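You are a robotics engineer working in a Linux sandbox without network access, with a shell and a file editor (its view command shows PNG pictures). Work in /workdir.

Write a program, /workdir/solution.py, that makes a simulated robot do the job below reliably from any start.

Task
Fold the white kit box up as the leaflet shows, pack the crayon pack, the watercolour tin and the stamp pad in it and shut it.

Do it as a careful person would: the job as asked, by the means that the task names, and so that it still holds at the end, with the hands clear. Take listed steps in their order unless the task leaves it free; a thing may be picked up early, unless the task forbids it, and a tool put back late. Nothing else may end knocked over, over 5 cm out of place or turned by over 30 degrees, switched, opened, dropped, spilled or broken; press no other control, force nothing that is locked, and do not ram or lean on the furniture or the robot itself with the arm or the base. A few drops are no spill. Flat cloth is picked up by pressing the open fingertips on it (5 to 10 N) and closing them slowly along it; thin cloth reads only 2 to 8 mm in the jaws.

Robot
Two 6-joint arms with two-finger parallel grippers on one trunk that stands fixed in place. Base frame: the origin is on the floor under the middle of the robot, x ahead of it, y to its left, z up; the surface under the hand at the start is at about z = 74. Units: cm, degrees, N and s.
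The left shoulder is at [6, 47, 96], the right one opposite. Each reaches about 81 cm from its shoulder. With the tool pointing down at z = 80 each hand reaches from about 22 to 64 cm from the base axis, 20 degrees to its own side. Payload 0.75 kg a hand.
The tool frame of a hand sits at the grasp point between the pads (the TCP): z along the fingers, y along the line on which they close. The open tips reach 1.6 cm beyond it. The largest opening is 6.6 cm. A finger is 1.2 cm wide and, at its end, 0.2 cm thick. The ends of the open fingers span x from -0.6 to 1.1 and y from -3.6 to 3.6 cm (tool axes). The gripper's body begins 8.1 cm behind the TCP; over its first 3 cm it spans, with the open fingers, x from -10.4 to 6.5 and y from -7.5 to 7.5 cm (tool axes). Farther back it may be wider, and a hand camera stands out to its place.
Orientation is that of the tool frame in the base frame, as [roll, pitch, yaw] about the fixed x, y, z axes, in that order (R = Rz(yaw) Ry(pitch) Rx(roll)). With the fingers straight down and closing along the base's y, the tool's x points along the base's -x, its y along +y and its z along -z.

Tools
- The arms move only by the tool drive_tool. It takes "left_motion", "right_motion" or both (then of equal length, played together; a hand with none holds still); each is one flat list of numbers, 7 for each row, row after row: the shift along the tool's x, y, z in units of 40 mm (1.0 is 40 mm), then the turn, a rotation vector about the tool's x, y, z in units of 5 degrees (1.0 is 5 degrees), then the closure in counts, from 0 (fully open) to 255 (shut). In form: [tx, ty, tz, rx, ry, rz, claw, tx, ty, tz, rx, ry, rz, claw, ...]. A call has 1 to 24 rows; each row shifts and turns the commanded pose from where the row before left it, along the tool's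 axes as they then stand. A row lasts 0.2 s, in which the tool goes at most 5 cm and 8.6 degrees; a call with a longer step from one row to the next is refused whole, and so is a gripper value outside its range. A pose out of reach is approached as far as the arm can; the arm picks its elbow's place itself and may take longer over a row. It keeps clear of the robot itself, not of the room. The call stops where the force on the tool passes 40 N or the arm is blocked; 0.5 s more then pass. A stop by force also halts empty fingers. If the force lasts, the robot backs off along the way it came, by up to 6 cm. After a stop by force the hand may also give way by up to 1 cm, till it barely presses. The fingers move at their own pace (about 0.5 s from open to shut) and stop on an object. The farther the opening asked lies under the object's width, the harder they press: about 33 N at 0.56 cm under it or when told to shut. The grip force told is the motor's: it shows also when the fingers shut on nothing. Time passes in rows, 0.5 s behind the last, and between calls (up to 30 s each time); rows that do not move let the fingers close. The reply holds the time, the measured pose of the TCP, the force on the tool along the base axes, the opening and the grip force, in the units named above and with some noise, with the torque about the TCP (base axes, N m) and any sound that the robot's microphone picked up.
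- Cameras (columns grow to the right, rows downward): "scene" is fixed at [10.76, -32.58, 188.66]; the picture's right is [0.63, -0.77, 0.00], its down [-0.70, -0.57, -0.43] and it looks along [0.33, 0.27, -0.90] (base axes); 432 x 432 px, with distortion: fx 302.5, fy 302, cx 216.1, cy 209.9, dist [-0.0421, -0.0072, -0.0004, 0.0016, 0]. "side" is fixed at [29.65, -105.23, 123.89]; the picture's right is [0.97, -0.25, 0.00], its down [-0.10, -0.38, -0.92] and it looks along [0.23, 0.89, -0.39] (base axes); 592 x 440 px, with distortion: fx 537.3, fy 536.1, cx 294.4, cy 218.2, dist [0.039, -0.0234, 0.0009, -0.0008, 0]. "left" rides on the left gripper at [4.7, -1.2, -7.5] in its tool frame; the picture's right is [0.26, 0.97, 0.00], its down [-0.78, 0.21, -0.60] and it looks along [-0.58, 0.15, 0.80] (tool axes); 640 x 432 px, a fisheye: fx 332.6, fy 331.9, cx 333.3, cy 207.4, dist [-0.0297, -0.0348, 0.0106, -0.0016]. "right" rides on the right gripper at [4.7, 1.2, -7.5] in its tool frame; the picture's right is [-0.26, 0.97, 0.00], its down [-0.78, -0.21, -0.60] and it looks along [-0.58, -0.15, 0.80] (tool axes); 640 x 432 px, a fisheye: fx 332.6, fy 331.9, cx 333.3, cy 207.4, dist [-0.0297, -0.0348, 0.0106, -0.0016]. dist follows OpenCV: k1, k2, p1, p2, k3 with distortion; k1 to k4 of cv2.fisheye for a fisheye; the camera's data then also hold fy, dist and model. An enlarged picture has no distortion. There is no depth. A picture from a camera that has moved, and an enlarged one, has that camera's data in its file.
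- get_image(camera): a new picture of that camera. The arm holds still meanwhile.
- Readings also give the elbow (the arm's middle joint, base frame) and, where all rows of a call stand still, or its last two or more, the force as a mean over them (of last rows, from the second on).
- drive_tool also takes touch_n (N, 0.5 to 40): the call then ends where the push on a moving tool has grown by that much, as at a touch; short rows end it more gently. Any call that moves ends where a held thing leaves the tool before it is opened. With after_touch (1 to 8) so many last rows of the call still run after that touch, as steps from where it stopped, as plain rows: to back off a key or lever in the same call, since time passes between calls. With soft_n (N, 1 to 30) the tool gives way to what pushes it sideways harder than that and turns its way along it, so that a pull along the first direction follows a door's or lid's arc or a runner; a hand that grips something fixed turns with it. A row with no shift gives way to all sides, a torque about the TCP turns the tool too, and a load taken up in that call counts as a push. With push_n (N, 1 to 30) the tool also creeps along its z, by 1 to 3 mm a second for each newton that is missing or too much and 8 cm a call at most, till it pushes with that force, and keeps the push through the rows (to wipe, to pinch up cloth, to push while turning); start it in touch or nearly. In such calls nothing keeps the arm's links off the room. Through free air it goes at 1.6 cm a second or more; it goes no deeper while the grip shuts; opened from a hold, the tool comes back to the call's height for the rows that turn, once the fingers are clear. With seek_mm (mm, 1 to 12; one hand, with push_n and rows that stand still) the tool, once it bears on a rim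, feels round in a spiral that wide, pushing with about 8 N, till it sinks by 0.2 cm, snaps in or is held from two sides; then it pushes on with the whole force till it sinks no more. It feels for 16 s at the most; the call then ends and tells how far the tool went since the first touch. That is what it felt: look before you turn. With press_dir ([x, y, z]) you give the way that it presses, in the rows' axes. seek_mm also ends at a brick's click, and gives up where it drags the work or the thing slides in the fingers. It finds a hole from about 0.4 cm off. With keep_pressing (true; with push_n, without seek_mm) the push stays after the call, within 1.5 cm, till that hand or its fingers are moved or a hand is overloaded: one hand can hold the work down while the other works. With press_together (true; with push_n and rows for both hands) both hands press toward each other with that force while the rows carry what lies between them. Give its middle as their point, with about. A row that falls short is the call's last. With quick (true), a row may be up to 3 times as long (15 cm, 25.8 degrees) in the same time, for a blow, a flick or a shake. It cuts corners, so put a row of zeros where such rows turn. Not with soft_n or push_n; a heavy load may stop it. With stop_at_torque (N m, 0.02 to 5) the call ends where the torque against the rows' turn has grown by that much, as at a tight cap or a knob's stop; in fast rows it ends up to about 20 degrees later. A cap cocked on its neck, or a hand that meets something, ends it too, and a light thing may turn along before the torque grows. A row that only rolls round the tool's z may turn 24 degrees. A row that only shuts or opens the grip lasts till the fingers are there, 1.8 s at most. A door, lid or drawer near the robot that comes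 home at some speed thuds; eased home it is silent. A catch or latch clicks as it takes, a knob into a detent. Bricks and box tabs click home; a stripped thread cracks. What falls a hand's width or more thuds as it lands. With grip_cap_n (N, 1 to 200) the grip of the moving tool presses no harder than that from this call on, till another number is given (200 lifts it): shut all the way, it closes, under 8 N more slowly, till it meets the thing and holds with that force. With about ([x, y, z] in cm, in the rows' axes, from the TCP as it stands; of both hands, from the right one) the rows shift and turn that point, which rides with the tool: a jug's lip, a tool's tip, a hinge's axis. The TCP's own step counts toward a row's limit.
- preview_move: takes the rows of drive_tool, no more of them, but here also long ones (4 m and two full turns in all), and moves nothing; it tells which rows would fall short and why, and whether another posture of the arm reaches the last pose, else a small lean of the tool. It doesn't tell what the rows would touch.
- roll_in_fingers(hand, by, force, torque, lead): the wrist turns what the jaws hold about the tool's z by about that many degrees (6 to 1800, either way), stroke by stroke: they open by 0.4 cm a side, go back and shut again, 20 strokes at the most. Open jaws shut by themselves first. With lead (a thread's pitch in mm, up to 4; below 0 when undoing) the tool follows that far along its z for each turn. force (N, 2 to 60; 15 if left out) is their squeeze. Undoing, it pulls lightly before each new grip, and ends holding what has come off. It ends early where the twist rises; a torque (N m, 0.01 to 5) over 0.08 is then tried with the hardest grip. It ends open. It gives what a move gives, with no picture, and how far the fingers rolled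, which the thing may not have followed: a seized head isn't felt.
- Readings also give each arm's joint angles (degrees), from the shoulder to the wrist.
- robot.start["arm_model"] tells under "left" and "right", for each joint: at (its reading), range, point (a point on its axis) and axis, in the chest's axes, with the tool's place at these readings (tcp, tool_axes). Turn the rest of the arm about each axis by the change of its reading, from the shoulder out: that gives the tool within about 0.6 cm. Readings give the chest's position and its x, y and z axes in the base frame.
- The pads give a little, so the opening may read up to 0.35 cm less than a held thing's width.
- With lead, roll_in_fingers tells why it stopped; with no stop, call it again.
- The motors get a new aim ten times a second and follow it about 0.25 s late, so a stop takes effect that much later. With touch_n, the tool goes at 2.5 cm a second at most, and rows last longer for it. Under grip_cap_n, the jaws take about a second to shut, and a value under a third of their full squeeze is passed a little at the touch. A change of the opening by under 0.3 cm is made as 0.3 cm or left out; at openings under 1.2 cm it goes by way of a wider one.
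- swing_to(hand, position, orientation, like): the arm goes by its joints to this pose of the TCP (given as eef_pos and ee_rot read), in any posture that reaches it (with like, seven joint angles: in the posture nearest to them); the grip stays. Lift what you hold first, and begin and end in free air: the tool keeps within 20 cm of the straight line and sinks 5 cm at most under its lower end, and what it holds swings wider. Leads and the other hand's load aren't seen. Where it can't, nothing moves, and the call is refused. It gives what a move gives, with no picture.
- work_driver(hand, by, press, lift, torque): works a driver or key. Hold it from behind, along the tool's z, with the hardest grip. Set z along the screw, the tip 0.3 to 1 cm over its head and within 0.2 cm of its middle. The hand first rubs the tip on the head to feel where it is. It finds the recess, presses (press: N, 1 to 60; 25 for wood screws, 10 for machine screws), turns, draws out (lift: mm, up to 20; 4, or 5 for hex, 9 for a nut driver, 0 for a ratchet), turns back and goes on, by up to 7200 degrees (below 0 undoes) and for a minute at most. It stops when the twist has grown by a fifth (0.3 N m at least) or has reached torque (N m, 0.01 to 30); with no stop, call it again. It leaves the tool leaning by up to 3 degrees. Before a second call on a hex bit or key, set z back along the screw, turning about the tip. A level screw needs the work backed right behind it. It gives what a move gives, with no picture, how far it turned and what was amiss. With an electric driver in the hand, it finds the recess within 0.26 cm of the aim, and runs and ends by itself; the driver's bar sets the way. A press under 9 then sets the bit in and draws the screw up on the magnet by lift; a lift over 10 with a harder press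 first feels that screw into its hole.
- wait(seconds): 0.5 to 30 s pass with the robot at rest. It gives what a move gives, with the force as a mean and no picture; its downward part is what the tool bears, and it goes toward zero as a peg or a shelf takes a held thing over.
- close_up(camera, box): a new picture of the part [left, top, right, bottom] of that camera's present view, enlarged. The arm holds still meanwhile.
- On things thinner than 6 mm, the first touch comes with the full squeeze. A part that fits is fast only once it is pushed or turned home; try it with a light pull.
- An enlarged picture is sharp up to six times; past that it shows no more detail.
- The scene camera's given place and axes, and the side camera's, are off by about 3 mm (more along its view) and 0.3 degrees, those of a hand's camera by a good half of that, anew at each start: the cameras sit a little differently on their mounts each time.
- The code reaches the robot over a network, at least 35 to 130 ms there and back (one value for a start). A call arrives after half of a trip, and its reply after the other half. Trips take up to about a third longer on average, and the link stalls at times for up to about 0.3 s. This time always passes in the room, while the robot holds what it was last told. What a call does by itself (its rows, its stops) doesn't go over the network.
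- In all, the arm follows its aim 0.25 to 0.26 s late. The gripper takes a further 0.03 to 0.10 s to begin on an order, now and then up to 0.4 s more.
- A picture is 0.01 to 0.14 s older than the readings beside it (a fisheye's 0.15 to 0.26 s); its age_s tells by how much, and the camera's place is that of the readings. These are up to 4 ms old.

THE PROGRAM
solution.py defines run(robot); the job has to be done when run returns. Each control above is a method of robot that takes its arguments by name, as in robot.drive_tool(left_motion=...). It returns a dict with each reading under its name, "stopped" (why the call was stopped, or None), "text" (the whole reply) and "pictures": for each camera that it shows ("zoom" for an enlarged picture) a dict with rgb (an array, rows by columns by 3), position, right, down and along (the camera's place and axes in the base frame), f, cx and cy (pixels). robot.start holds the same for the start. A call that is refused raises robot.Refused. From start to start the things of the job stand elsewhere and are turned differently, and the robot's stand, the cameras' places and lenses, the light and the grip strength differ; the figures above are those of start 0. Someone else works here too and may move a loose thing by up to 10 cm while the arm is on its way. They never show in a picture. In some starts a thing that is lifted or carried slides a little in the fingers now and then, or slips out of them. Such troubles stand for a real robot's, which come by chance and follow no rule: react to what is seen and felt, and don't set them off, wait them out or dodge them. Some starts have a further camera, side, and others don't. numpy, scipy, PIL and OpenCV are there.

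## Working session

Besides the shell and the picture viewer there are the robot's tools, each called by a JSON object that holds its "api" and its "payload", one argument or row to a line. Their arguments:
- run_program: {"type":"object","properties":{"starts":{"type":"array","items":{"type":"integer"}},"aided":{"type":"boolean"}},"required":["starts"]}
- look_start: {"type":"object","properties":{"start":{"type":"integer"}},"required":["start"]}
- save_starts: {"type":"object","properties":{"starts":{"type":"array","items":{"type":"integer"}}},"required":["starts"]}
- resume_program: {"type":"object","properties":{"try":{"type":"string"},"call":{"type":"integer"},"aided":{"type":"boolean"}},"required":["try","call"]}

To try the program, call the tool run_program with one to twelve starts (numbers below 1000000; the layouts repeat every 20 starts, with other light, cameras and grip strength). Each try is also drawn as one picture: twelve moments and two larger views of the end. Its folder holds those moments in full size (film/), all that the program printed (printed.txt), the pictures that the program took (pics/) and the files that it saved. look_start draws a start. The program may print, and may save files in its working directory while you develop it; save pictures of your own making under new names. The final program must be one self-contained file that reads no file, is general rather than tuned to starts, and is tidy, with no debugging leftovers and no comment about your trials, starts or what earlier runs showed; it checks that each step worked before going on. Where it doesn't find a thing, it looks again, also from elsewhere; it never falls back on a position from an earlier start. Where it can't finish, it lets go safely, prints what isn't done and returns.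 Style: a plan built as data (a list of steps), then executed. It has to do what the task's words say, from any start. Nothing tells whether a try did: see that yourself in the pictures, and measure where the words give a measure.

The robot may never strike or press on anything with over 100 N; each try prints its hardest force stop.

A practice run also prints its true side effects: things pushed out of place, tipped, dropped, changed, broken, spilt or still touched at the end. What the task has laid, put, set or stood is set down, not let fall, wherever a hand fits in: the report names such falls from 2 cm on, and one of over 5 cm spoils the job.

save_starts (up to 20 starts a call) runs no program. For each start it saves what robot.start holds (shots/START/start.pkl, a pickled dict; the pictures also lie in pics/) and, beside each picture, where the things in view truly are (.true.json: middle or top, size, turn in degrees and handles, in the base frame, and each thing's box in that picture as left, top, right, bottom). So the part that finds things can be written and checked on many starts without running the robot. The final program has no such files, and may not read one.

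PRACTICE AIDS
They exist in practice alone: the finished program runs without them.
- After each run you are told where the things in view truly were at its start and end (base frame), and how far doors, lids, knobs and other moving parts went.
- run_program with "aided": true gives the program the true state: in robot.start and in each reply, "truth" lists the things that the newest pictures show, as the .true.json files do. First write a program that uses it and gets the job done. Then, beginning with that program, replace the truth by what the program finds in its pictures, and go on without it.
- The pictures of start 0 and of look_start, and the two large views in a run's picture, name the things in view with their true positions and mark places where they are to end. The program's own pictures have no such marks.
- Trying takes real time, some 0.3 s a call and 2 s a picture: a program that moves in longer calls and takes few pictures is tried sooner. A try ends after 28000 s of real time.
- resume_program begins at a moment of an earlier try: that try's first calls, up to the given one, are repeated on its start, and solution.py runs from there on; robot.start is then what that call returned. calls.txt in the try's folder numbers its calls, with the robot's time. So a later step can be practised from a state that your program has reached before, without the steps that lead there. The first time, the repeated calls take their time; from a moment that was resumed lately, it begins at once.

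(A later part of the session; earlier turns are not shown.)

```bash
cd /workdir && cat dev/box.py dev/ctl.py
```

```text
import numpy as np
from geo import *
def _sym(half): return [(u,v) for u,v in half]+[(-u,v) for u,v in half[::-1]]
EAR=[(9.65,7.82),(14.6,7.82),(14.6,11.7),(13.5,13.7),(9.65,13.7)]
WING=[(8.95,-14.1),(11.6,-15.6),(13.55,-19.0),(13.55,-26.5),(8.95,-28.1)]
PAN={'base':(None,(0,0),(1,0),_sym([(9.4,-8.15),(9.4,8.15)])),
 'front':('base',(0,8.15),(1,0),_sym([(9.4,8.15),(9.4,13.46)])),
 'top':('front',(0,13.46),(1,0),_sym([(9.1,13.46),(9.1,14.12)])),
 'inner':('top',(0,14.12),(1,0),_sym([(9.1,14.12),(8.9,19.1)])),
 'back':('base',(0,-8.15),(-1,0),_sym([(9.3,-8.15),(9.3,-13.47)])),
 'lid':('back',(0,-13.47),(-1,0),_sym([(8.95,-13.47),(8.95,-28.75)])),
 'flap':('lid',(0,-28.75),(-1,0),_sym([(8.6,-28.75),(7.3,-33.4)]))}
for n,s in(('N',-1),('F',1)):
    PAN[n]=('base',(9.4*s,0),(0,-s),[(9.4*s,-7.85),(14.72*s,-7.85),(14.72*s,7.85),(9.4*s,7.85)])
    PAN[n+'f']=(n,(0,7.82),(1,0),[(u*s,v) for u,v in EAR])
    PAN[n+'b']=(n,(0,-7.82),(-1,0),[(u*s,-v) for u,v in EAR])
    PAN[n+'w']=('lid',(8.95*s,0),(0,-s),[(u*s,v) for u,v in WING])
TRUTH={'right side':('N',(-12.06,0),(-9.4,0)),'left side':('F',(12.06,0),(9.4,0)),'right front ear':('Nf',(-12.05,10.76),(-12.12,7.82)),'right back ear':('Nb',(-12.05,-10.76),(-12.12,-7.82)),
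 'left front ear':('Ff',(12.05,10.76),(12.12,7.82)),'left back ear':('Fb',(12.05,-10.76),(12.12,-7.82)),'front wall':('front',(0,10.82),(0,8.15)),'wall top':('top',(0,13.8),(0,13.46)),
 'inner wall':('inner',(0,16.74),(0,14.12)),'back wall':('back',(0,-10.82),(0,-8.15)),'lid':('lid',(0,-21.14),(0,-13.47)),'right lid wing':('Nw',(-11,-21.47),(-8.95,-21.15)),'left lid wing':('Fw',(11,-21.47),(8.95,-21.15))}
class M:
    """box state: o (middle of the base, mid thickness), B, angles"""
    def __init__(s,o,B,a=None): s.o=np.array(o,float); s.B=B; s.a=dict(a or {})
    @staticmethod
    def flat(x,y,th,**a): return M([x,y,74.14],rot(Z,th),a)
    def w(s,**a): return M(s.o,s.B,{**s.a,**a})
    @property
    def th(s): return np.degrees(np.arctan2(s.B[1,0],s.B[0,0]))
    def T(s,k):
        par,pv,ax,_=PAN[k]
        if par is None: return s.B,s.o
        R,t=s.T(par); H=rot([*ax,0],s.a.get(k,0)); pv=np.array([*pv,0.])
        return R@H,t+R@(pv-H@pv)
    def pt(s,k,u,v,z=0): R,t=s.T(k); return t+R@np.array([u,v,z],float)
    def __call__(s,u,v,z=0): return s.o+s.B@np.array([u,v,z],float)
    def d(s,u,v,z): return s.B@np.array([u,v,z],float)
    def loc(s,P,k='base'): R,t=s.T(k); return (np.array(P)-t)@R
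    def poly(s,k): R,t=s.T(k); return np.array([[u,v,0] for u,v in PAN[k][3]])@R.T+t
    def cloud(s,k): R,t=s.T(k); return CLOUD[k]@R.T+t
    def moved(s,R,about,d=(0,0,0)): return M(about+R@(s.o-about)+d,R@s.B,s.a)
    def brief(s,o):
        if o is None: return str(s)
        return f"o {np.round(s.o,1)} th {s.th:.0f} up {np.round(np.degrees(np.arcsin(s.B[2,:2])))} "+' '.join(f'{k}={v:.0f}' for k,v in s.a.items() if abs(v-o.a.get(k,0))>0.9)
    def __str__(s):
        return f"o {np.round(s.o,1)} th {s.th:.1f} up {np.round(np.degrees(np.arcsin(s.B[2,:2])))} "+' '.join(f'{k}={v:.0f}' for k,v in s.a.items() if abs(v)>0.9)
def _cloud(p,step=0.8):
    p=np.array(p,np.float32); out=[]
    for a,b in zip(p,np.roll(p,-1,0)): out+=list(a+(b-a)*np.linspace(0,1,int(np.linalg.norm(b-a)/step)+2)[:-1,None])
    for u in np.arange(p[:,0].min()+.7,p[:,0].max(),1.4):
        for v in np.arange(p[:,1].min()+.7,p[:,1].max(),1.4):
            if cv2.pointPolygonTest(p,(float(u),float(v)),False)>0: out.append((u,v))
    return np.array([[u,v,0] for u,v in out],float)
CLOUD={k:_cloud(v[3]) for k,v in PAN.items()}
def from_truth(truth,fresh):
    a={}
    for n,t in truth.items():
        if 'now' in t: a[TRUTH[n][0] if n in TRUTH else 'flap']=t['now']
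    m=M([0,0,0],np.eye(3),a); A=[];Bp=[]
    def chain(k): return k=='base' or (any(TRUTH.get(n,[0])[0]==k for n in fresh) and chain(PAN[k][0]))
    for n in fresh:
        t=truth[n]
        if n=='white kit box' and 'centre' in t and t.get('size',[0,0,0])[2]<0.5: A.append(np.zeros(3)); Bp.append(t['centre'])
        if n in TRUTH:
            k,ce,pv=TRUTH[n]
            if chain(PAN[k][0]) and 'pivot' in t: A.append(m.pt(k,*pv)); Bp.append(t['pivot'])
            if chain(k) and 'centre' in t: A.append(m.pt(k,*ce)); Bp.append(t['centre'])
    A=np.array(A);Bp=np.array(Bp,float)
    R=Rot.align_vectors(Bp-Bp.mean(0),A-A.mean(0))[0].as_matrix(); o=Bp.mean(0)-R@A.mean(0)
    res=np.abs(A@R.T+o-Bp).max()
    if res>0.25: print('  truth residual',res)
    return M(o,R,a)
def box_gap(m,h,p,R,g,skip=()):
    """smallest distance hand <-> panels"""
    best=(99,)
    for k in PAN:
        if k in skip: continue
        d=pts_to_hand(m.cloud(k),h,p,R,width(g)); best=min(best,(round(min(d),1),k,PARTS[int(np.argmin(d))]))
    return best
def room_gap(h,p,R,g,edge=24.3):
    P=hand_pts(h,p,R,width(g))
    def bx(lo,hi): return np.maximum(np.array(lo)-P,P-np.array(hi)).max(1).min()
    return min((round(bx([edge,-64,70],[110,55,74]),1),'table'),(round(bx([-40,-70,81.5],[18,70,83.3]),1),'platform'),(round(bx([64,-18,74],[90,20,85]),1),'tub'),(round(bx([63,-60,74],[90,-17,98]),1),'leaflet'))
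import numpy as np, pickle, re, os
from geo import *
from box import *
TIP=np.array([0.3,0,1.6])
def unit(a): a=np.asarray(a,float); return a/np.linalg.norm(a)
def frame(z,y):
    z=unit(z); y=np.asarray(y,float); y=unit(y-z*(y@z)); return np.column_stack([np.cross(y,z),y,z])
def aim(heading,elev,roll=0):
    """tool pointing toward heading, elev below horizontal; roll 0: closing axis horizontal, big camera on top"""
    return rot(Z,heading)@rot(Y,90+elev)@rot(Z,roll)
LO=np.array([-175,-104,2,-175,-105,-175]); HI=np.array([175,70,178,175,126,175])
def runner(robot,main,state=None):
    import sys,traceback
    c=Ctl(robot,state); old=sys.stdout; sys.stdout=open('out.txt','w')
    try: main(c)
    except Exception: traceback.print_exc(file=sys.stdout)
    finally: c.save(); sys.stdout.close(); sys.stdout=old
class Ctl:
    def __init__(s,robot,state=None):
        s.robot=robot; s.r=robot.start; s.log=[]; s.n=0
        s.cams={k:v for k,v in robot.start.get('pictures',{}).items() if k in('scene','side')}
        s.cmd={h:s.meas(h) for h in('left','right')}; s.g={'left':0,'right':0}; s.truth={}
        if state:
            d=pickle.load(open(state[0]+'/log.pkl','rb')); e=[x for x in d['log'] if x['n']<=state[1]][-1]
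            s.cmd=e['cmd']; s.g=e['g']; s.cams=d['cams']; s.n=state[1]; s.truth=e['truth']; s.log=[x for x in d['log'] if x['n']<=state[1]]
        s.see(robot.start)
    def see(s,r):
        for t in r.get('truth',[]) or []: s.truth[t['name'].replace('white kit box ','')]=t
        if r.get('truth'): s.fresh=[t['name'].replace('white kit box ','') for t in r['truth']]
    def look(s,tag='',exp=None,cam='scene'):
        if exp is not None and type(s.robot).__name__=='Fake': return exp
        s.image(cam); m=from_truth(s.truth,s.fresh); print(f'[{s.n}]',tag,m.brief(getattr(s,'last',None))); s.last=m; return m
    def save(s): pickle.dump({'log':s.log,'cams':s.cams},open('log.pkl','wb'))
    def rec(s,r):
        s.n+=1; s.see(r)
        s.log.append({'n':s.n,'cmd':dict(s.cmd),'g':dict(s.g),'truth':dict(s.truth),'fresh':getattr(s,'fresh',[]),'r':{k:v for k,v in r.items() if k not in('pictures','truth')}})
    def meas(s,h): return np.array(s.r[h+'_eef_pos']),rpy(s.r[h+'_ee_rot'])
    def q(s,h): return np.array(s.r[h+'_joint angles'])[[0,1,3,4,5,6]]
    def tip(s,h,off=TIP): p,R=s.meas(h); return p+R@off
    def rows(s,h,way,v,w):
        p,R=s.cmd[h]; g=s.g[h]; out=[]
        for k in way:
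            p1,R1=np.array(k[0],float),k[1]; g1=k[2] if len(k)>2 and k[2] is not None else g
            rv=Rot.from_matrix(R.T@R1).as_rotvec()
            n=max(1,int(np.ceil(max(np.linalg.norm(p1-p)/v,np.degrees(np.linalg.norm(rv))/w)-1e-6)))
            for i in range(1,n+1): out.append((p+(p1-p)*i/n,R@Rot.from_rotvec(rv*i/n).as_matrix(),g1))
            p,R,g=p1,R1,g1
        return out
    def go(s,left=None,right=None,v=3.0,w=7.0,**kw):
        P={h:s.rows(h,x,v,w) for h,x in(('left',left),('right',right)) if x}
        n=max(len(x) for x in P.values())
        for h in P: P[h]+=[P[h][-1]]*(n-len(P[h]))
        for it in range(4):
            bad=set()
            for h in P:
                q=s.q(h)
                for i,(p1,R1,g) in enumerate(P[h]):
                    q1=ik(h,p1,R1,q)
                    if q1 is None: break
                    if np.abs(q1-q).max()>20 and i: bad.add(i)
                    q=q1
            if not bad: break
            for h in P:
                for i in sorted(bad,reverse=True):
                    a,b=P[h][i-1],P[h][i]
                    P[h].insert(i,((a[0]+b[0])/2,a[1]@Rot.from_rotvec(Rot.from_matrix(a[1].T@b[1]).as_rotvec()/2).as_matrix(),b[2]))
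            n=len(P[h])
        for h in P:
            q=s.q(h)
            for p1,R1,g in P[h]:
                q1=ik(h,p1,R1,q)
                if q1 is None or (q1<LO).any() or (q1>HI).any() or np.abs(q1-q).max()>45: raise RuntimeError(f'path {h} {np.round(p1,1)} {np.round(q)} -> {q1}')
                q=q1
        st=lambda h,i:(P[h][i][0],P[h][i][1],width(P[h][i][2])) if h in P else (*s.cmd[h],width(s.g[h]))
        cl=min(clearance(st('left',i),st('right',i)) for i in sorted(set(list(range(0,n,2))+[n-1])))
        if cl[0]<1.2: print('  CLOSE',s.n+1,cl)
        for h in P:
            rg=min(room_gap(h,*x) for x in P[h][::2]+P[h][-1:])
            if rg[0]<0.5 and rg[1]!='table' or rg[0]<-2: print('  CLOSE room',s.n+1,h,rg)
        for i in range(0,n,24):
            a={}; prev={}
            for h in P:
                p,R=s.cmd[h]; prev[h]=[(p,R,s.g[h])]+P[h][i:i+24]; rows=[]
                for p1,R1,g in P[h][i:i+24]:
                    rows+=list(R.T@(p1-p)/4)+list(Rot.from_matrix(R.T@R1).as_rotvec(degrees=True)/5)+[g]; p,R=p1,R1
                a[h+'_motion']=[float(x) for x in rows]
            r=s.robot.drive_tool(**a,**kw); s.r=r
            for h in P: s.cmd[h]=prev[h][-1][:2]; s.g[h]=prev[h][-1][2]
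            if r['stopped']:
                print('  STOP',r['stopped'][:110])
                m=re.search(r'row (\d+)',r['stopped'])
                for h in P:
                    k=min(int(m.group(1)),len(prev[h])-1) if m else len(prev[h])-1
                    a0,a1=prev[h][k-1],prev[h][k]; d=a1[0]-a0[0]; pm=s.meas(h)[0]
                    s.cmd[h]=(a0[0]+d*((pm-a0[0])@d)/(d@d) if d@d>1e-8 else a1[0],a1[1]); s.g[h]=a1[2]
                    if 'now the measured' in r['stopped']: s.cmd[h]=s.meas(h)
            extra=[l for l in r['text'].split('\n') if not re.match(r'(t:|left_|right_|chest|left joints|right joints|stopped|stops so far|$)',l)]
            if any(extra): print('  TXT',' | '.join(extra)[:300])
            s.rec(r)
            if 'out of reach' in r['text']: raise RuntimeError('reach')
            if r['stopped'] and 'held thing left' in r['stopped'] and i+k<n: return s.go(**{h:P[h][i+k:] for h in P},v=4.9,w=8.5,**kw)
            if r['stopped'] and 'held thing left' in r['stopped']: return s.go(**{h:P[h][-1:] for h in P},v=4.9,w=8.5,**kw)
            if r['stopped']: return False
        return True
    def show(s,h,tag=''):
        p,R=s.meas(h); pc,Rc=s.cmd[h]
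        print(f"[{s.n}] {tag} {h[0]} tip {np.round(s.tip(h),2)} err {np.round(p+R@TIP-pc-Rc@TIP,2)} F {s.r[h+'_force']} w {s.r[h+'_width']} q {np.round(s.q(h)).astype(int)}")
    def zoom(s,cam,P,half):
        c=s.cams[cam]; q=project(c,P); z=(np.array(P)-c['position'])@c['along']; h=half*c['f']/z
        H,W=c['rgb'].shape[:2]; hw=h*W/H
        r=s.robot.close_up(camera=cam,box=[int(max(0,q[0]-hw)),int(max(0,q[1]-h)),int(min(W,q[0]+hw)),int(min(H,q[1]+h))]); s.rec(r); return r['pictures']['zoom']
    def image(s,cam):
        r=s.robot.get_image(camera=cam); s.rec(r); return r['pictures'][cam]
    def wait(s,t): s.r=s.robot.wait(seconds=t); s.rec(s.r)
    def angles(s,tag=''):
        r=s.truth; b=r['white kit box']
        print(f'[{s.n}]',s.r['t'],tag,b['centre'],b['yaw'],b['tilt'],{k.replace('right ','N').replace('left ','F'):t['now'] for k,t in r.items() if 'now' in t and abs(t['now'])>0.9})
def at(P,R,g=None,off=TIP): return (np.array(P,float)-R@off,R,g)
np.set_printoptions(suppress=True,linewidth=200)
def shift(c,h,d,g=None,**kw):
    p,R=c.cmd[h]; return c.go(**{h:[(p+np.array(d,float),R,g)]},**kw)
def settle(c,h,P,R,off=TIP,g=None,mask=(1,1,1),n=3,tol=0.12):
    c.go(**{h:[at(P,R,g,off)]})
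    for i in range(n):
        e=(np.array(P)-c.tip(h,off))*mask
        if np.abs(e).max()<tol: break
        shift(c,h,e)
def land(c,h,off=TIP,extra=0.0,step=0.25,fz=7.0):
    """step down till the tip stops following"""
    zs=[c.tip(h,off)[2]]
    for i in range(24):
        shift(c,h,[0,0,-step]); zs.append(c.tip(h,off)[2])
        if zs[-2]-zs[-1]<0.35*step and c.r[h+'_force'][2]>fz: break
    print('  land',h,np.round(np.array(zs)-74,2),c.r[h+'_force'])
    if extra: shift(c,h,[0,0,-extra])
    return zs[-1]
def preview(c,h,way):
    p,R=c.cmd[h]; rows=[]
    for p1,R1,g in c.rows(h,way,30,60):
        rows+=list(R.T@(p1-p)/4)+list(Rot.from_matrix(R.T@R1).as_rotvec(degrees=True)/5)+[g]; p,R=p1,R1
    r=c.robot.preview_move(**{h+'_motion':[float(x) for x in rows]}); c.rec(r); return r['text']
class Box:
    def __init__(s,c):
        b=c.truth['white kit box']; s.th=(b['yaw']+360)%360-180; s.B=rot(Z,s.th); s.o=np.array(b['centre'][:2]+[74.0])
    def __call__(s,u,v,z): return s.o+s.B@np.array([u,v,z],float)
    def loc(s,P): return np.round((P-s.o)@s.B,2)
    def d(s,u,v,z): return s.B@np.array([u,v,z],float)
def grip_frame(h,z,n,cam=None):
    """tool along z, closing along n; big camera (-x) toward cam"""
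    R=frame(z,n)
    if cam is not None and -R[:,0]@cam<0: R=R@rot(Z,180)
    return R
def lowest(h,p,R,g): return round(hand_pts(h,p,R,width(g))[:,2].min()-74,1)
def press(c,tg,lag=1.6):
    """tg: hand -> (point on surface, R, off). Press so that the command lies `lag` under the tip."""
    c.go(**{h:[at(P+Z*2,R,None,o),at(P-Z*0.6,R,None,o)] for h,(P,R,o) in tg.items()},v=1.5)
    for i in range(3):
        d={h:lag-(c.meas(h)[0]-c.cmd[h][0])[2] for h in tg}
        if max(abs(x) for x in d.values())<0.2: break
        c.go(**{h:[(c.cmd[h][0]-Z*d[h],c.cmd[h][1])] for h in tg})
def both(c,tg,n=None,**kw):
    """move hands along straight lines in the same number of rows"""
    n=n or max(int(np.ceil(max(np.linalg.norm(t[0]-c.cmd[h][0])/kw.get('v',3),np.degrees(Rot.from_matrix(c.cmd[h][1].T@t[1]).magnitude())/7))) for h,t in tg.items())
    way={}
    for h,t in tg.items():
        p,R=c.cmd[h]; rv=Rot.from_matrix(R.T@t[1]).as_rotvec()
        way[h]=[(p+(t[0]-p)*i/n,R@Rot.from_rotvec(rv*i/n).as_matrix(),t[2] if len(t)>2 else None) for i in range(1,n+1)]
    kw['v']=4.9; return c.go(**way,w=8.5,**kw)
class Pose(Box):
    def __init__(s,x,y,th): s.th=th; s.B=rot(Z,th); s.o=np.array([x,y,74.0])
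def panels(c):
    for k,t in c.truth.items():
        if 'centre' in t and ('now' in t or k=='white kit box'): print('    ',k,t['centre'],t.get('now'),t.get('axis',t.get('tilt')))
def pinch(m,k,uv,out,g=255,skew=0,cam=1):
    """tool in the panel's plane, pointing against 'out' (flat coords), tips at uv; y along cam*normal"""
    R,t=m.T(k); z=R@rot(Z,skew)@np.array([-out[0],-out[1],0.])
    return at(m.pt(k,*uv),frame(z,R[:,2]*cam),g)
def drag(c,G):
    RL=aim(-40,78); RR=aim(40,80); a=(0,15.5,0.15); b=(0,-29.5,0.15); W=c.look()
    both(c,{'left':at(W(*a)+Z*8,RL,255),'right':at(W(*b)+Z*8,RR,255)})
    press(c,{'left':(W(*a),RL,TIP),'right':(W(*b),RR,TIP)},lag=1.25)
    c.show('left'); c.show('right')
    for i in range(6):
        W=c.look()
        print('   ',[(np.round(W.loc(c.tip(h)),1),c.r[h+'_force']) for h in('left','right')])
        d={h:(G(*W.loc(c.tip(h)))-c.tip(h))*[1,1,0] for h in('left','right')}
        if max(np.linalg.norm(x) for x in d.values())<0.4: break
        both(c,{h:(c.cmd[h][0]+d[h],c.cmd[h][1]) for h in d},v=1.5)
    both(c,{h:(c.meas(h)[0]-Z*0.5,c.cmd[h][1]) for h in d})
    both(c,{h:(c.cmd[h][0]+Z*7,c.cmd[h][1]) for h in d}); return c.look('dragged')
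def lift(c,hands,up=7):
    both(c,{h:(c.meas(h)[0]-Z*0.5,c.cmd[h][1]) for h in hands})
    both(c,{h:(c.cmd[h][0]+Z*up,c.cmd[h][1]) for h in hands})

def margins(h,way,q=None):
    """worst margins along a list of (p,R,g): joint limit, elbow bend, wrist bend, room"""
    out=[999,999,999,(99,)]; qs=[]
    for p,R,g in way:
        q=ik(h,p,R,q)
        if q is None: return None
        qs.append(q); out=[min(out[0],np.minimum(q-LO,HI-q).min()),min(out[1],q[2]-OFF),min(out[2],abs(q[4])),min(out[3],room_gap(h,p,R,g))]
    return [round(float(x)) for x in out[:3]]+[out[3],np.round(qs[0]).astype(int),np.round(qs[-1]).astype(int)]
def carry(c,h,m0,ms,**kw):
    """move the hand so that a rigidly held box goes from state m0 through the states ms (held panel k)"""
    k=kw.pop('k','base'); R0,t0=m0.T(k); p,R=c.cmd[h]; pl,Rl=(p-t0)@R0,R0.T@R
    c.go(**{h:[(m.T(k)[1]+m.T(k)[0]@pl,m.T(k)[0]@Rl) for m in ms]},**kw); return ms[-1]
def reach(c,h,T,n=2,tol=0.25):
    c.go(**{h:[T]})
    for i in range(n):
        e=T[0]-c.meas(h)[0]
        if np.abs(e).max()<tol: break
        shift(c,h,e)
def grip(c,h,g,**kw): p,R=c.cmd[h]; c.go(**{h:[(p,R,g)]*3},**kw); print(f'[{c.n}] grip',h,g,c.r[h+'_width'],c.r[h+'_force'])
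def where(c,h,m,k):
    R,t=m.T(k); p,Rm=c.meas(h); print(f'   {h} tip on {k}',np.round(m.loc(c.tip(h),k),1),'z',np.round(R.T@Rm[:,2],2),'y',np.round(R.T@Rm[:,1],2),'F',c.r[h+'_force'],'err',np.round(p-c.cmd[h][0],1))
def back(c,h,d,g=None,**kw): p,R=c.cmd[h]; c.go(**{h:[(p-R[:,2]*d,R,g)]},**kw)

def branches(h,p,R):
    q=ik(h,p,R)
    if q is None: return []
    wrap=lambda a:(a+180)%360-180
    return [x for x in(q,np.array([*q[:3],wrap(q[3]+180),-q[4],wrap(q[5]+180)])) if (x>LO).all() and (x<HI).all()]
def branch(h,way):
    """joint angles at way[0] from which the whole way can be followed best"""
    best=(-99,None)
    for q0 in branches(h,*way[0][:2]):
        q=q0; mg=99
        for w in way:
            q1=ik(h,w[0],w[1],q)
            if q1 is None or np.abs(q1-q).max()>170: mg=-50; break
            q=q1; mg=min(mg,np.minimum(q-LO,HI-q).min())
        mg=min(mg,20)+(q0[4]>0)*8*(mg>8)
        if mg>best[0]: best=(mg,q0)
    return best[1]
def gap(c,h,p,R,g,m):
    o='left' if h=='right' else 'right'; a=(p,R,width(g)); b=(*c.cmd[o],width(c.g[o]))
    return min(room_gap(h,p,R,g)[0],clearance(*((a,b) if h=='left' else (b,a)))[0],box_gap(m,h,p,R,g)[0] if m else 9,hand_pts(h,p,R,width(g))[:,2].min()-75 if p[1]>15 else 9)
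def travel(c,h,T,m=None,q1=None):
    """joint-space move through free air"""
    p1,R1,g=T; g=c.g[h] if g is None else g; p0,R0=c.cmd[h]; q0=ik(h,p0,R0,c.q(h))
    if q1 is None: q1=min(branches(h,p1,R1),key=lambda q:np.abs(q-q0).sum()+200*(q[4]*q0[4]<0))
    need=min(2.5,gap(c,h,p0,R0,g,m)-0.2,gap(c,h,p1,R1,g,m)-0.2); best=(-99,)
    for up in(0,5,10,16):
        qs=[q0]+([ik(h,p0+Z*max(up/2,p1[2]+up-p0[2]),R0,q0),ik(h,p1+Z*max(up/2,p0[2]+up-p1[2]),R1,q1)] if up else [])+[q1]
        qs=[q for q in qs if q is not None and (q>LO).all() and (q<HI).all()]; path=[]
        for a,b in zip(qs,qs[1:]):
            n=int(max(np.abs(b-a).max()/6,np.linalg.norm(fk(h,a)[0]-fk(h,b)[0])/3))+1
            path+=[a+(b-a)*(i+1)/n for i in range(n)]
        way=[(*fk(h,q)[:2],g) for q in path]; cl=min(gap(c,h,*w,m) for w in way[::2])
        if cl>best[0]: best=(cl,way,up)
        if cl>=need: break
    if best[0]<min(need,1.5): print('  CLOSE travel',c.n+1,h,best[0],need)
    if q0[4]*q1[4]<0: print('  CLOSE wrist flip',h,np.round(q0),np.round(q1))
    return c.go(**{h:best[1]},v=4.5,w=8.4)
```

```bash
cd /workdir && cat dev/steps.py dev/geo.py
```

```text
from ctl import *
def tilt(G,s,psi,u=14.0): return G.moved(rot(G.d(0,1,0),-s*psi),G(-u*s,0))
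def place(m,x,y,th,dz=0,**a): g=M.flat(x,y,th,**{**m.a,**a}); g.o[2]+=dz; return g
def between(a,b,f):
    R=Rot.from_rotvec(Rot.from_matrix(b.B@a.B.T).as_rotvec()*f).as_matrix()
    return M(a.o+(b.o-a.o)*f,R@a.B,{k:a.a.get(k,0)+(b.a.get(k,0)-a.a.get(k,0))*f for k in {*a.a,*b.a}})
def span(a,b,n): return [between(a,b,(i+1)/n) for i in range(n)]
PARK={'left':at([32,24,96],aim(-70,65,-90),0),'right':at([30,-30,96],aim(30,60,-90),0)}
def let_go(c,h,m=None,g=110,d=6,park=True):
    grip(c,h,g); back(c,h,d)
    if park: travel(c,h,PARK[h],m)
def take(c,h,m,k,uv,out,skew=0,cam=-1,g=60,d=6.0):
    p,R,_=pinch(m,k,uv,out,g,skew,cam)
    travel(c,h,(p-R[:,2]*d,R,g),m); shift(c,h,p-R[:,2]*d-c.meas(h)[0]); c.image(h)
    e=c.cmd[h][0]-(p-R[:,2]*d); c.go(**{h:[(p+e,R,g)]},v=2)
    e=p-c.meas(h)[0]
    if np.abs(e).max()>0.3: shift(c,h,e)
    grip(c,h,255)
def prebend(c,m):
    G=place(m,41,-6,10,0.3,front=0,top=55,inner=55,back=0,lid=0,flap=0)
    m=carry(c,'left',m,span(m,G.w(top=35,inner=35),2)+[G],k='inner',v=2,w=6)
    c.wait(3); m=c.look('prebent',m); where(c,'left',m,'inner'); c.zoom('side',m(0,12,3),12)
    m=carry(c,'left',m,[place(m,41,-6,10,top=35,inner=35)],k='inner',v=2,w=6)
    let_go(c,'left',park=False); return c.look('rest',m.w(top=30,inner=30))
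def wall(c,m,k,G,psi,skew,fold,end):
    s=1 if k=='F' else -1
    take(c,'left',m,'inner',(6*s,15.7),(0,1)); m=c.look('handle',m); where(c,'left',m,'inner')
    G=place(m,*G)
    m=carry(c,'left',m,[tilt(between(m,G,f),s,psi*f) for f in(0.25,0.5,0.75,1)],k='inner',v=2.5,w=6)
    m=c.look('tilted',m); where(c,'left',m,'inner'); c.zoom('scene',m(0,0),26)
    take(c,'right',m,k,(11*s,-1),(s,0),skew,g=0,d=6.5); m=c.look('both',m); where(c,'right',m,k)
    let_go(c,'left',m); m=c.look('right only',m)
    E=place(m,*fold,0.3)
    m=carry(c,'right',m,[tilt(between(G,E,f),s,psi*(1-f),9.4+4*(s>0)).w(**{k:90*f**0.8}) for f in np.linspace(0,1,9)[1:]],k=k,v=2.5,w=6)
    m=c.look('90',m); where(c,'right',m,k)
    m=carry(c,'right',m,span(m,E.w(**{k:140}),4),k=k,v=2.5,w=6)
    c.wait(3); m=c.look('140',m); where(c,'right',m,k); c.zoom('side',m(0,0,3),15)
    m=carry(c,'right',m,span(m,E.w(**{k:90}),3)+span(E.w(**{k:90}),place(m,*end,0.2,**{k:84}),2),k=k,v=2.5,w=6)
    let_go(c,'right',m); m=c.look('rest',m); c.zoom('scene',m(0,0),26); return m
def near(c,m): return wall(c,m,'N',(41,-6,10),38,5,(39,-17,0),(40.5,-13,10))
def far(c,m): return wall(c,m,'F',(40.5,-13,10),68,-17,(34.5,-20,30),(36,-4,20))
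def ear(m,k,g,cam,skew=0,d=0):
    s=1 if k[0]=='F' else -1; t=1 if k[1]=='f' else -1
    p,R,g=pinch(m,k,(12.3*s,11.6*t),(s,0),g,skew*s*t,cam); return p-R[:,2]*d,R,g
def carry2(c,ks,m0,ms,**kw):
    """both hands carry their panels through the states ms, in step"""
    H={h:((c.cmd[h][0]-m0.T(k)[1])@m0.T(k)[0],m0.T(k)[0].T@c.cmd[h][1]) for h,k in ks.items()}
    c.go(**{h:[(m.T(k)[1]+m.T(k)[0]@H[h][0],m.T(k)[0]@H[h][1]) for m in ms] for h,k in ks.items()},v=4.9,w=8.5,**kw); return ms[-1]
def ears(c,m,spec,G,end,top=140):
    ks={h:s[0] for h,s in spec.items()}; G=place(m,*G)
    for h,(k,cam,skew) in spec.items():
        q=branch(h,[ear(x,k,0,cam,skew) for x in [m]+span(m,G.w(**{k:top}),8)])
        T=ear(m,k,60,cam,skew,6); travel(c,h,T,m,q); shift(c,h,T[0]-c.meas(h)[0]); c.image(h)
    both(c,{h:(c.cmd[h][0]+c.cmd[h][1][:,2]*6,c.cmd[h][1]) for h in spec},v=2)
    both(c,{h:(c.cmd[h][0]+ear(m,k,60,cam,skew)[0]-c.meas(h)[0],c.cmd[h][1]) for h,(k,cam,skew) in spec.items()})
    both(c,{h:(*c.cmd[h],255) for h in spec},n=3); m1=c.look('ears held',m)
    for h in ks: where(c,h,m1,ks[h])
    A=lambda a:{k:a for k in ks.values()}
    m=carry2(c,ks,m,span(m,G.w(**A(top)),24)); c.wait(3); m1=c.look('ears over',m); c.zoom('scene',m(0,0),22); c.zoom('side',m(0,0,3),15)
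    for h in ks: where(c,h,m1,ks[h])
    m=carry2(c,ks,m,span(m,G.w(**A(84)),9)+span(G.w(**A(84)),place(m,*end,**A(84)),9))
    both(c,{h:(*c.cmd[h],150) for h in spec},n=3)
    both(c,{h:(c.cmd[h][0]-c.cmd[h][1][:,2]*6,c.cmd[h][1]) for h in spec})
    for h in ks: travel(c,h,PARK[h],m)
    m=c.look('rest',m); c.zoom('scene',m(0,0),22); return m
def ears1(c,m): return ears(c,m,{'left':('Ff',-1,10),'right':('Nb',1,0)},(35,1,26),(35.5,1.5,-16))
def ears2(c,m): return ears(c,m,{'left':('Nf',-1,-5),'right':('Fb',1,5)},(36.5,-7.4,-21),(38,-6,0))
def hold(c,m,uv=(0,-3)):
    R=aim(m.th+75,64,180); P=m(*uv,0.15)
    travel(c,'right',at(P+Z*9,R,255),m); press(c,{'right':(P,R,TIP)},lag=1.25); c.show('right')
def straddle(m,e,w,v,z,u=0):
    zt=m.d(0,-np.cos(np.radians(e)),-np.sin(np.radians(e))); n=m.d(0,-np.sin(np.radians(e)),np.cos(np.radians(e)))
    return at(m(u,v,z)+n*w/2,frame(zt,-n),255*(1-w/6.6))
def front(c,m):
    hold(c,m); m=c.look('held',m)
    take(c,'left',m,'inner',(0,16),(0,1)); m1=c.look('handle',m); where(c,'left',m1,'inner')
    m=carry(c,'left',m,span(m,m.w(front=45,inner=45),4),k='inner',v=2,w=6); c.look('45',m)
    m=carry(c,'left',m,span(m,m.w(front=88,inner=15),4),k='inner',v=2,w=6); c.wait(2); m1=c.look('88',m); where(c,'left',m1,'inner'); c.zoom('side',m(0,8,4),10)
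    let_go(c,'left',park=False,d=5); m=c.look('rest',m.w(front=52,inner=40)); c.zoom('side',m(0,8,4),10); return m
def roll0(c,m):
    T=straddle(m,40,6.6,17,3.2); travel(c,'left',T,m); shift(c,'left',T[0]-c.meas('left')[0]); e=c.cmd['left'][0]-T[0]
    for a in[(40,6.6,12,3.2),(40,6.6,9.3,3.2),(65,5,9.2,3.1),(90,3.4,9,2.6),(90,2,8.7,2)]:
        p,R,g=straddle(m,*a); c.go(left=[(p+e,R,g)],v=1.5,w=5); m1=c.look(str(a),m); where(c,'left',m1,'base'); c.zoom('side',m(0,8,4),10)
    lift(c,['right'],10); grip(c,'left',255); m=c.look('squeezed',m); c.zoom('side',m(0,8,4),10)
    let_go(c,'left',park=False,g=120); m=c.look('rest',m);  c.zoom('side',m(0,8,4),10); return m
def slide(c,m,G,h='right',k='N',cam=-1):
    s=1 if k=='F' else -1
    take(c,h,m,k,(12*s,0),(s,0),cam=cam)
    m=carry(c,h,m,span(m,place(m,*G,0.1),6),k=k,v=2.5,w=6); let_go(c,h,m,park=False); return c.look('slid',m)
def ramp(*keys,n=6): return [tuple(np.array(a)+(np.array(b)-np.array(a))*(i+1)/n) for a,b in zip(keys,keys[1:]) for i in range(n)]
def upright(c,m,k='N',v=-3,skew=25,cam=-1,a=94):
    s=1 if k=='F' else -1
    take(c,'right',m,k,(11.6*s,v),(s,0),skew,cam); m1=c.look('wall held',m); where(c,'right',m1,k)
    carry(c,'right',m,[m.w(**{k:a})],k=k,v=1.5,w=5); m=c.look('upright',m.w(**{k:90})); where(c,'right',m,k); return m
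def roll1(c,m,u=-2):
    T=straddle(m,40,6.6,17,3.0,u); travel(c,'left',T,m); shift(c,'left',T[0]-c.meas('left')[0]); e=c.cmd['left'][0]-T[0]
    for a in[(40,6.6,9.5,3.0),(40,6.6,7.9,3.0),(55,5.5,7.9,3.0),(70,4.6,7.9,2.8),(90,3.4,8.0,2.4),(90,2,8.1,1.8)]:
        p,R,g=straddle(m,*a,u)
        ok=c.go(left=[(p+e,R,g)],v=1.5,w=5); m1=c.look(str(a),m); where(c,'left',m1,'base'); c.zoom('side',m(0,8,4),10)
        if not ok and 'held thing' not in c.r['stopped']: return
    grip(c,'right',110); grip(c,'left',255); m=c.look('squeezed',m); c.zoom('side',m(0,8,4),10); c.image('right')
    let_go(c,'left',park=False,g=120); m=c.look('rest',m);  c.zoom('side',m(0,8,4),10); return m
def finger(m,e,w,v,z,u=0):
    n=np.array([np.sin(np.radians(e)),-np.cos(np.radians(e))])*w; return straddle(m,e,w,v+n[0],z+n[1],u)
def roll(c,m,dv=0,dz=0,pics=True):
    T=finger(m,40,6.6,13.5+dv,7.8+dz); travel(c,'left',T,m); shift(c,'left',T[0]-c.meas('left')[0]); e=c.cmd['left'][0]-T[0]
    for E,w,v,z in[(40,6.6,6.05,7.5),(45,5.2,5.6,6.05),(52,4.3,5.7,4.85),(62,3.3,6,3.6),(75,2.1,6.55,2.5)]:
        p,R,g=finger(m,E,w,v+dv,z+dz)
        ok=c.go(left=[(p+e,R,g)],v=1.5,w=5); m1=c.look(str(E),m); t=m1.loc(c.tip('left')+c.meas('left')[1][:,1]*np.array([[-.5],[.5]])*c.r['left_width']); print('   B,A',np.round(t[:,1:],1).ravel(),c.r['left_force'])
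        if pics: c.image('right')
        if not ok: return
    shift(c,'right',[0,-3,5]); grip(c,'left',255); m=c.look('squeezed',m); print(c.r['text'][-200:]); c.zoom('side',m(0,8,4),10)
    let_go(c,'left',park=False,g=120); m=c.look('rest',m);  c.zoom('side',m(0,8,4),10); return m
def roll(c,m,dv=0,dz=0,path=None):
    T=finger(m,55,6.6,14+dv,7.7+dz); travel(c,'left',T,m); shift(c,'left',T[0]-c.meas('left')[0]); e=c.cmd['left'][0]-T[0]
    for E,w,v,z in path:
        p,R,g=finger(m,E,w,v+dv,z+dz)
        ok=c.go(left=[(p+e,R,g)],v=1.2,w=5); e=np.clip(c.cmd['left'][0]-c.meas('left')[0],-1,1)
        m1=c.look('',m); t=m1.loc(c.tip('left')+c.meas('left')[1][:,1]*np.array([[-.5],[.5]])*c.r['left_width']); print('   aim',v+dv,z+dz,'B,A',np.round(t[:,1:],1).ravel(),c.r['left_force'])
        if not ok: return
    shift(c,'right',[0,-3,5]); p,R,g=finger(m,82,0.8,7.4+dv,2+dz); c.go(left=[(p+e,R,g)],v=0.8,w=3); c.look('near',m)
    grip(c,'left',255); m=c.look('squeezed',m); c.zoom('side',m(0,8,4),10)
    let_go(c,'left',park=False,g=120); m=c.look('rest',m);  c.zoom('side',m(0,8,4),10); return m
PATH=[(55,6.6,7,7.7),(55,6.6,5,7.7),(58,6.6,4.5,6.9),(60,6.6,4.3,6.1),(64,6.6,4.7,4.6),(75,4.5,6,3)]
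import numpy as np, cv2, json
from scipy.spatial.transform import Rotation as Rot
from scipy.spatial import ConvexHull
def rot(axis,deg):
    a=np.asarray(axis,float); return Rot.from_rotvec(a/np.linalg.norm(a)*np.radians(deg)).as_matrix()
X,Y,Z=np.eye(3)
def rpy(r): return Rot.from_euler('xyz',r,degrees=True).as_matrix()
SH={'left':np.array([6,47,96.]),'right':np.array([6,-47,96.])}
L1,OFF,L2,L3=30.594,11.31,30.0,20.0
def fk(h,q):
    s=1 if h=='right' else -1
    q1,q2,q4,q5,q6,q7=q
    R=rot(Z,s*q1); e=SH[h]+R@rot(Y,q2+OFF)@Z*L1
    R=R@rot(Y,q2+q4); w=e+R@Z*L2
    R=R@rot(Z,s*q5)@rot(Y,q6)@rot(Z,s*q7)
    return w+R@Z*L3,R,e,w
def ik(h,p,R,near=None):
    s=1 if h=='right' else -1
    w=p-R[:,2]*L3-SH[h]; hd=np.degrees(np.arctan2(w[1],w[0])); r=np.hypot(w[0],w[1]); d=np.linalg.norm(w)
    c=(d*d-L1*L1-L2*L2)/(2*L1*L2)
    if c>1: return None
    b=np.arccos(c); a=np.arctan2(r,w[2])-np.arctan2(L2*np.sin(b),L1+L2*np.cos(b))
    q2=np.degrees(a)-OFF; q4=np.degrees(b)+OFF
    M=(rot(Z,hd)@rot(Y,q2+q4)).T@R
    q6=np.degrees(np.arccos(np.clip(M[2,2],-1,1))); q5=np.degrees(np.arctan2(M[1,2],M[0,2])); q7=np.degrees(np.arctan2(M[2,1],-M[2,0]))
    wrap=lambda a:(a+180)%360-180
    sols=[np.array([s*hd,q2,q4,s*q5,q6,s*q7]),np.array([s*hd,q2,q4,wrap(s*q5+180),-q6,wrap(s*q7+180)])]
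    if near is None: return sols[0]
    return min(sols,key=lambda q:np.abs(q-near).sum())
def box_pts(x,y,z): return np.array([[a,b,c] for a in x for b in y for c in z],float)
FING=np.array([[-0.2,0,1.6],[0.85,0,1.6],[-0.2,0.2,1.6],[0.85,0.2,1.6],
  [-2.6,0,-3.2],[-2.6,1.9,-3.2],[1.9,0,-3.2],[1.9,1.9,-3.2],
  [3.1,0.4,-5.0],[3.1,2.7,-5.0],[-3.7,0,-6.5],[-3.7,2.7,-6.5],[3.1,0.4,-6.5],[3.1,2.7,-6.5],
  [-3.7,0,-8.2],[-3.7,2.7,-8.2],[1.5,0,-8.2],[1.5,2.7,-8.2]])
def hand_parts(w,h='right'):
    a=FING+[0,w/2,0]; b=a*[1,-1,1]
    s=1 if h=='right' else -1
    return [a,b,box_pts([-3.2,1.6],[-7.5,7.5],[-7.2,-10.6]),box_pts([-2.4,2.4],[-2.2,2.2],[-10.6,-22]),
       box_pts([-11.2,-6.3],[-2.2,2.2],[-9.8,-14]),box_pts([3.9,6.4],[s*1.2-1.1,s*1.2+1.1],[-7.2,-9.6])]
def project(c,P):
    d=np.array(P,float)-np.array(c['position'])
    x=d@np.array(c['right']);y=d@np.array(c['down']);z=d@np.array(c['along'])
    k=c.get('dist'); f=c['f']; fy=c.get('fy',f)
    if k is None: a,b=x/z,y/z
    elif c['model']=='fisheye':
        r=np.hypot(x,y)+1e-9; t=np.arctan2(r,z); td=t*(1+k[0]*t**2+k[1]*t**4+k[2]*t**6+k[3]*t**8); a,b=x/r*td,y/r*td
    else:
        x,y=x/z,y/z; r2=x*x+y*y; g=1+k[0]*r2+k[1]*r2**2+k[4]*r2**3
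        a=x*g+2*k[2]*x*y+k[3]*(r2+2*x*x); b=y*g+k[2]*(r2+2*y*y)+2*k[3]*x*y
    return np.stack([a*f+c['cx'],b*fy+c['cy']],-1)
def load(p):
    from PIL import Image
    p=p[:-4] if p.endswith('.png') else p
    c=json.load(open(p+'.json')); c['rgb']=np.array(Image.open(p+'.png').convert('RGB'))
    for k in ['position','right','down','along']: c[k]=np.array(c[k])
    return c
_H={}
def hull(pts):
    H=ConvexHull(pts); E=set()
    for s in H.simplices:
        for i in range(3): E.add(tuple(sorted((s[i],s[(i+1)%3]))))
    S=[pts[a]+(pts[b]-pts[a])*t for a,b in E for t in np.linspace(0,1,max(2,int(np.linalg.norm(pts[a]-pts[b])/0.7)+1))]
    return np.unique(np.round(H.equations,5),axis=0),np.unique(np.round(S,2),axis=0)
def hand_hulls(w,h):
    k=(round(w,1),h)
    if k not in _H: _H[k]=[hull(p) for p in hand_parts(k[0],h)]
    return _H[k]
PARTS=['f+','f-','body','wrist','d405','cam']
def pts_to_hand(P,h,p,R,w):
    L=(P-p)@R; return [float((L@E[:,:3].T+E[:,3]).max(1).min()) for E,S in hand_hulls(w,h)]
def hand_pts(h,p,R,w): return np.vstack([S for E,S in hand_hulls(w,h)])@R.T+p
def clearance(L,Rr):
    a=pts_to_hand(hand_pts('right',*Rr),'left',*L); b=pts_to_hand(hand_pts('left',*L),'right',*Rr)
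    return round(min(min(a),min(b)),1),PARTS[int(np.argmin(a))],PARTS[int(np.argmin(b))]
def width(g): return 6.6*(1-g/255)
```

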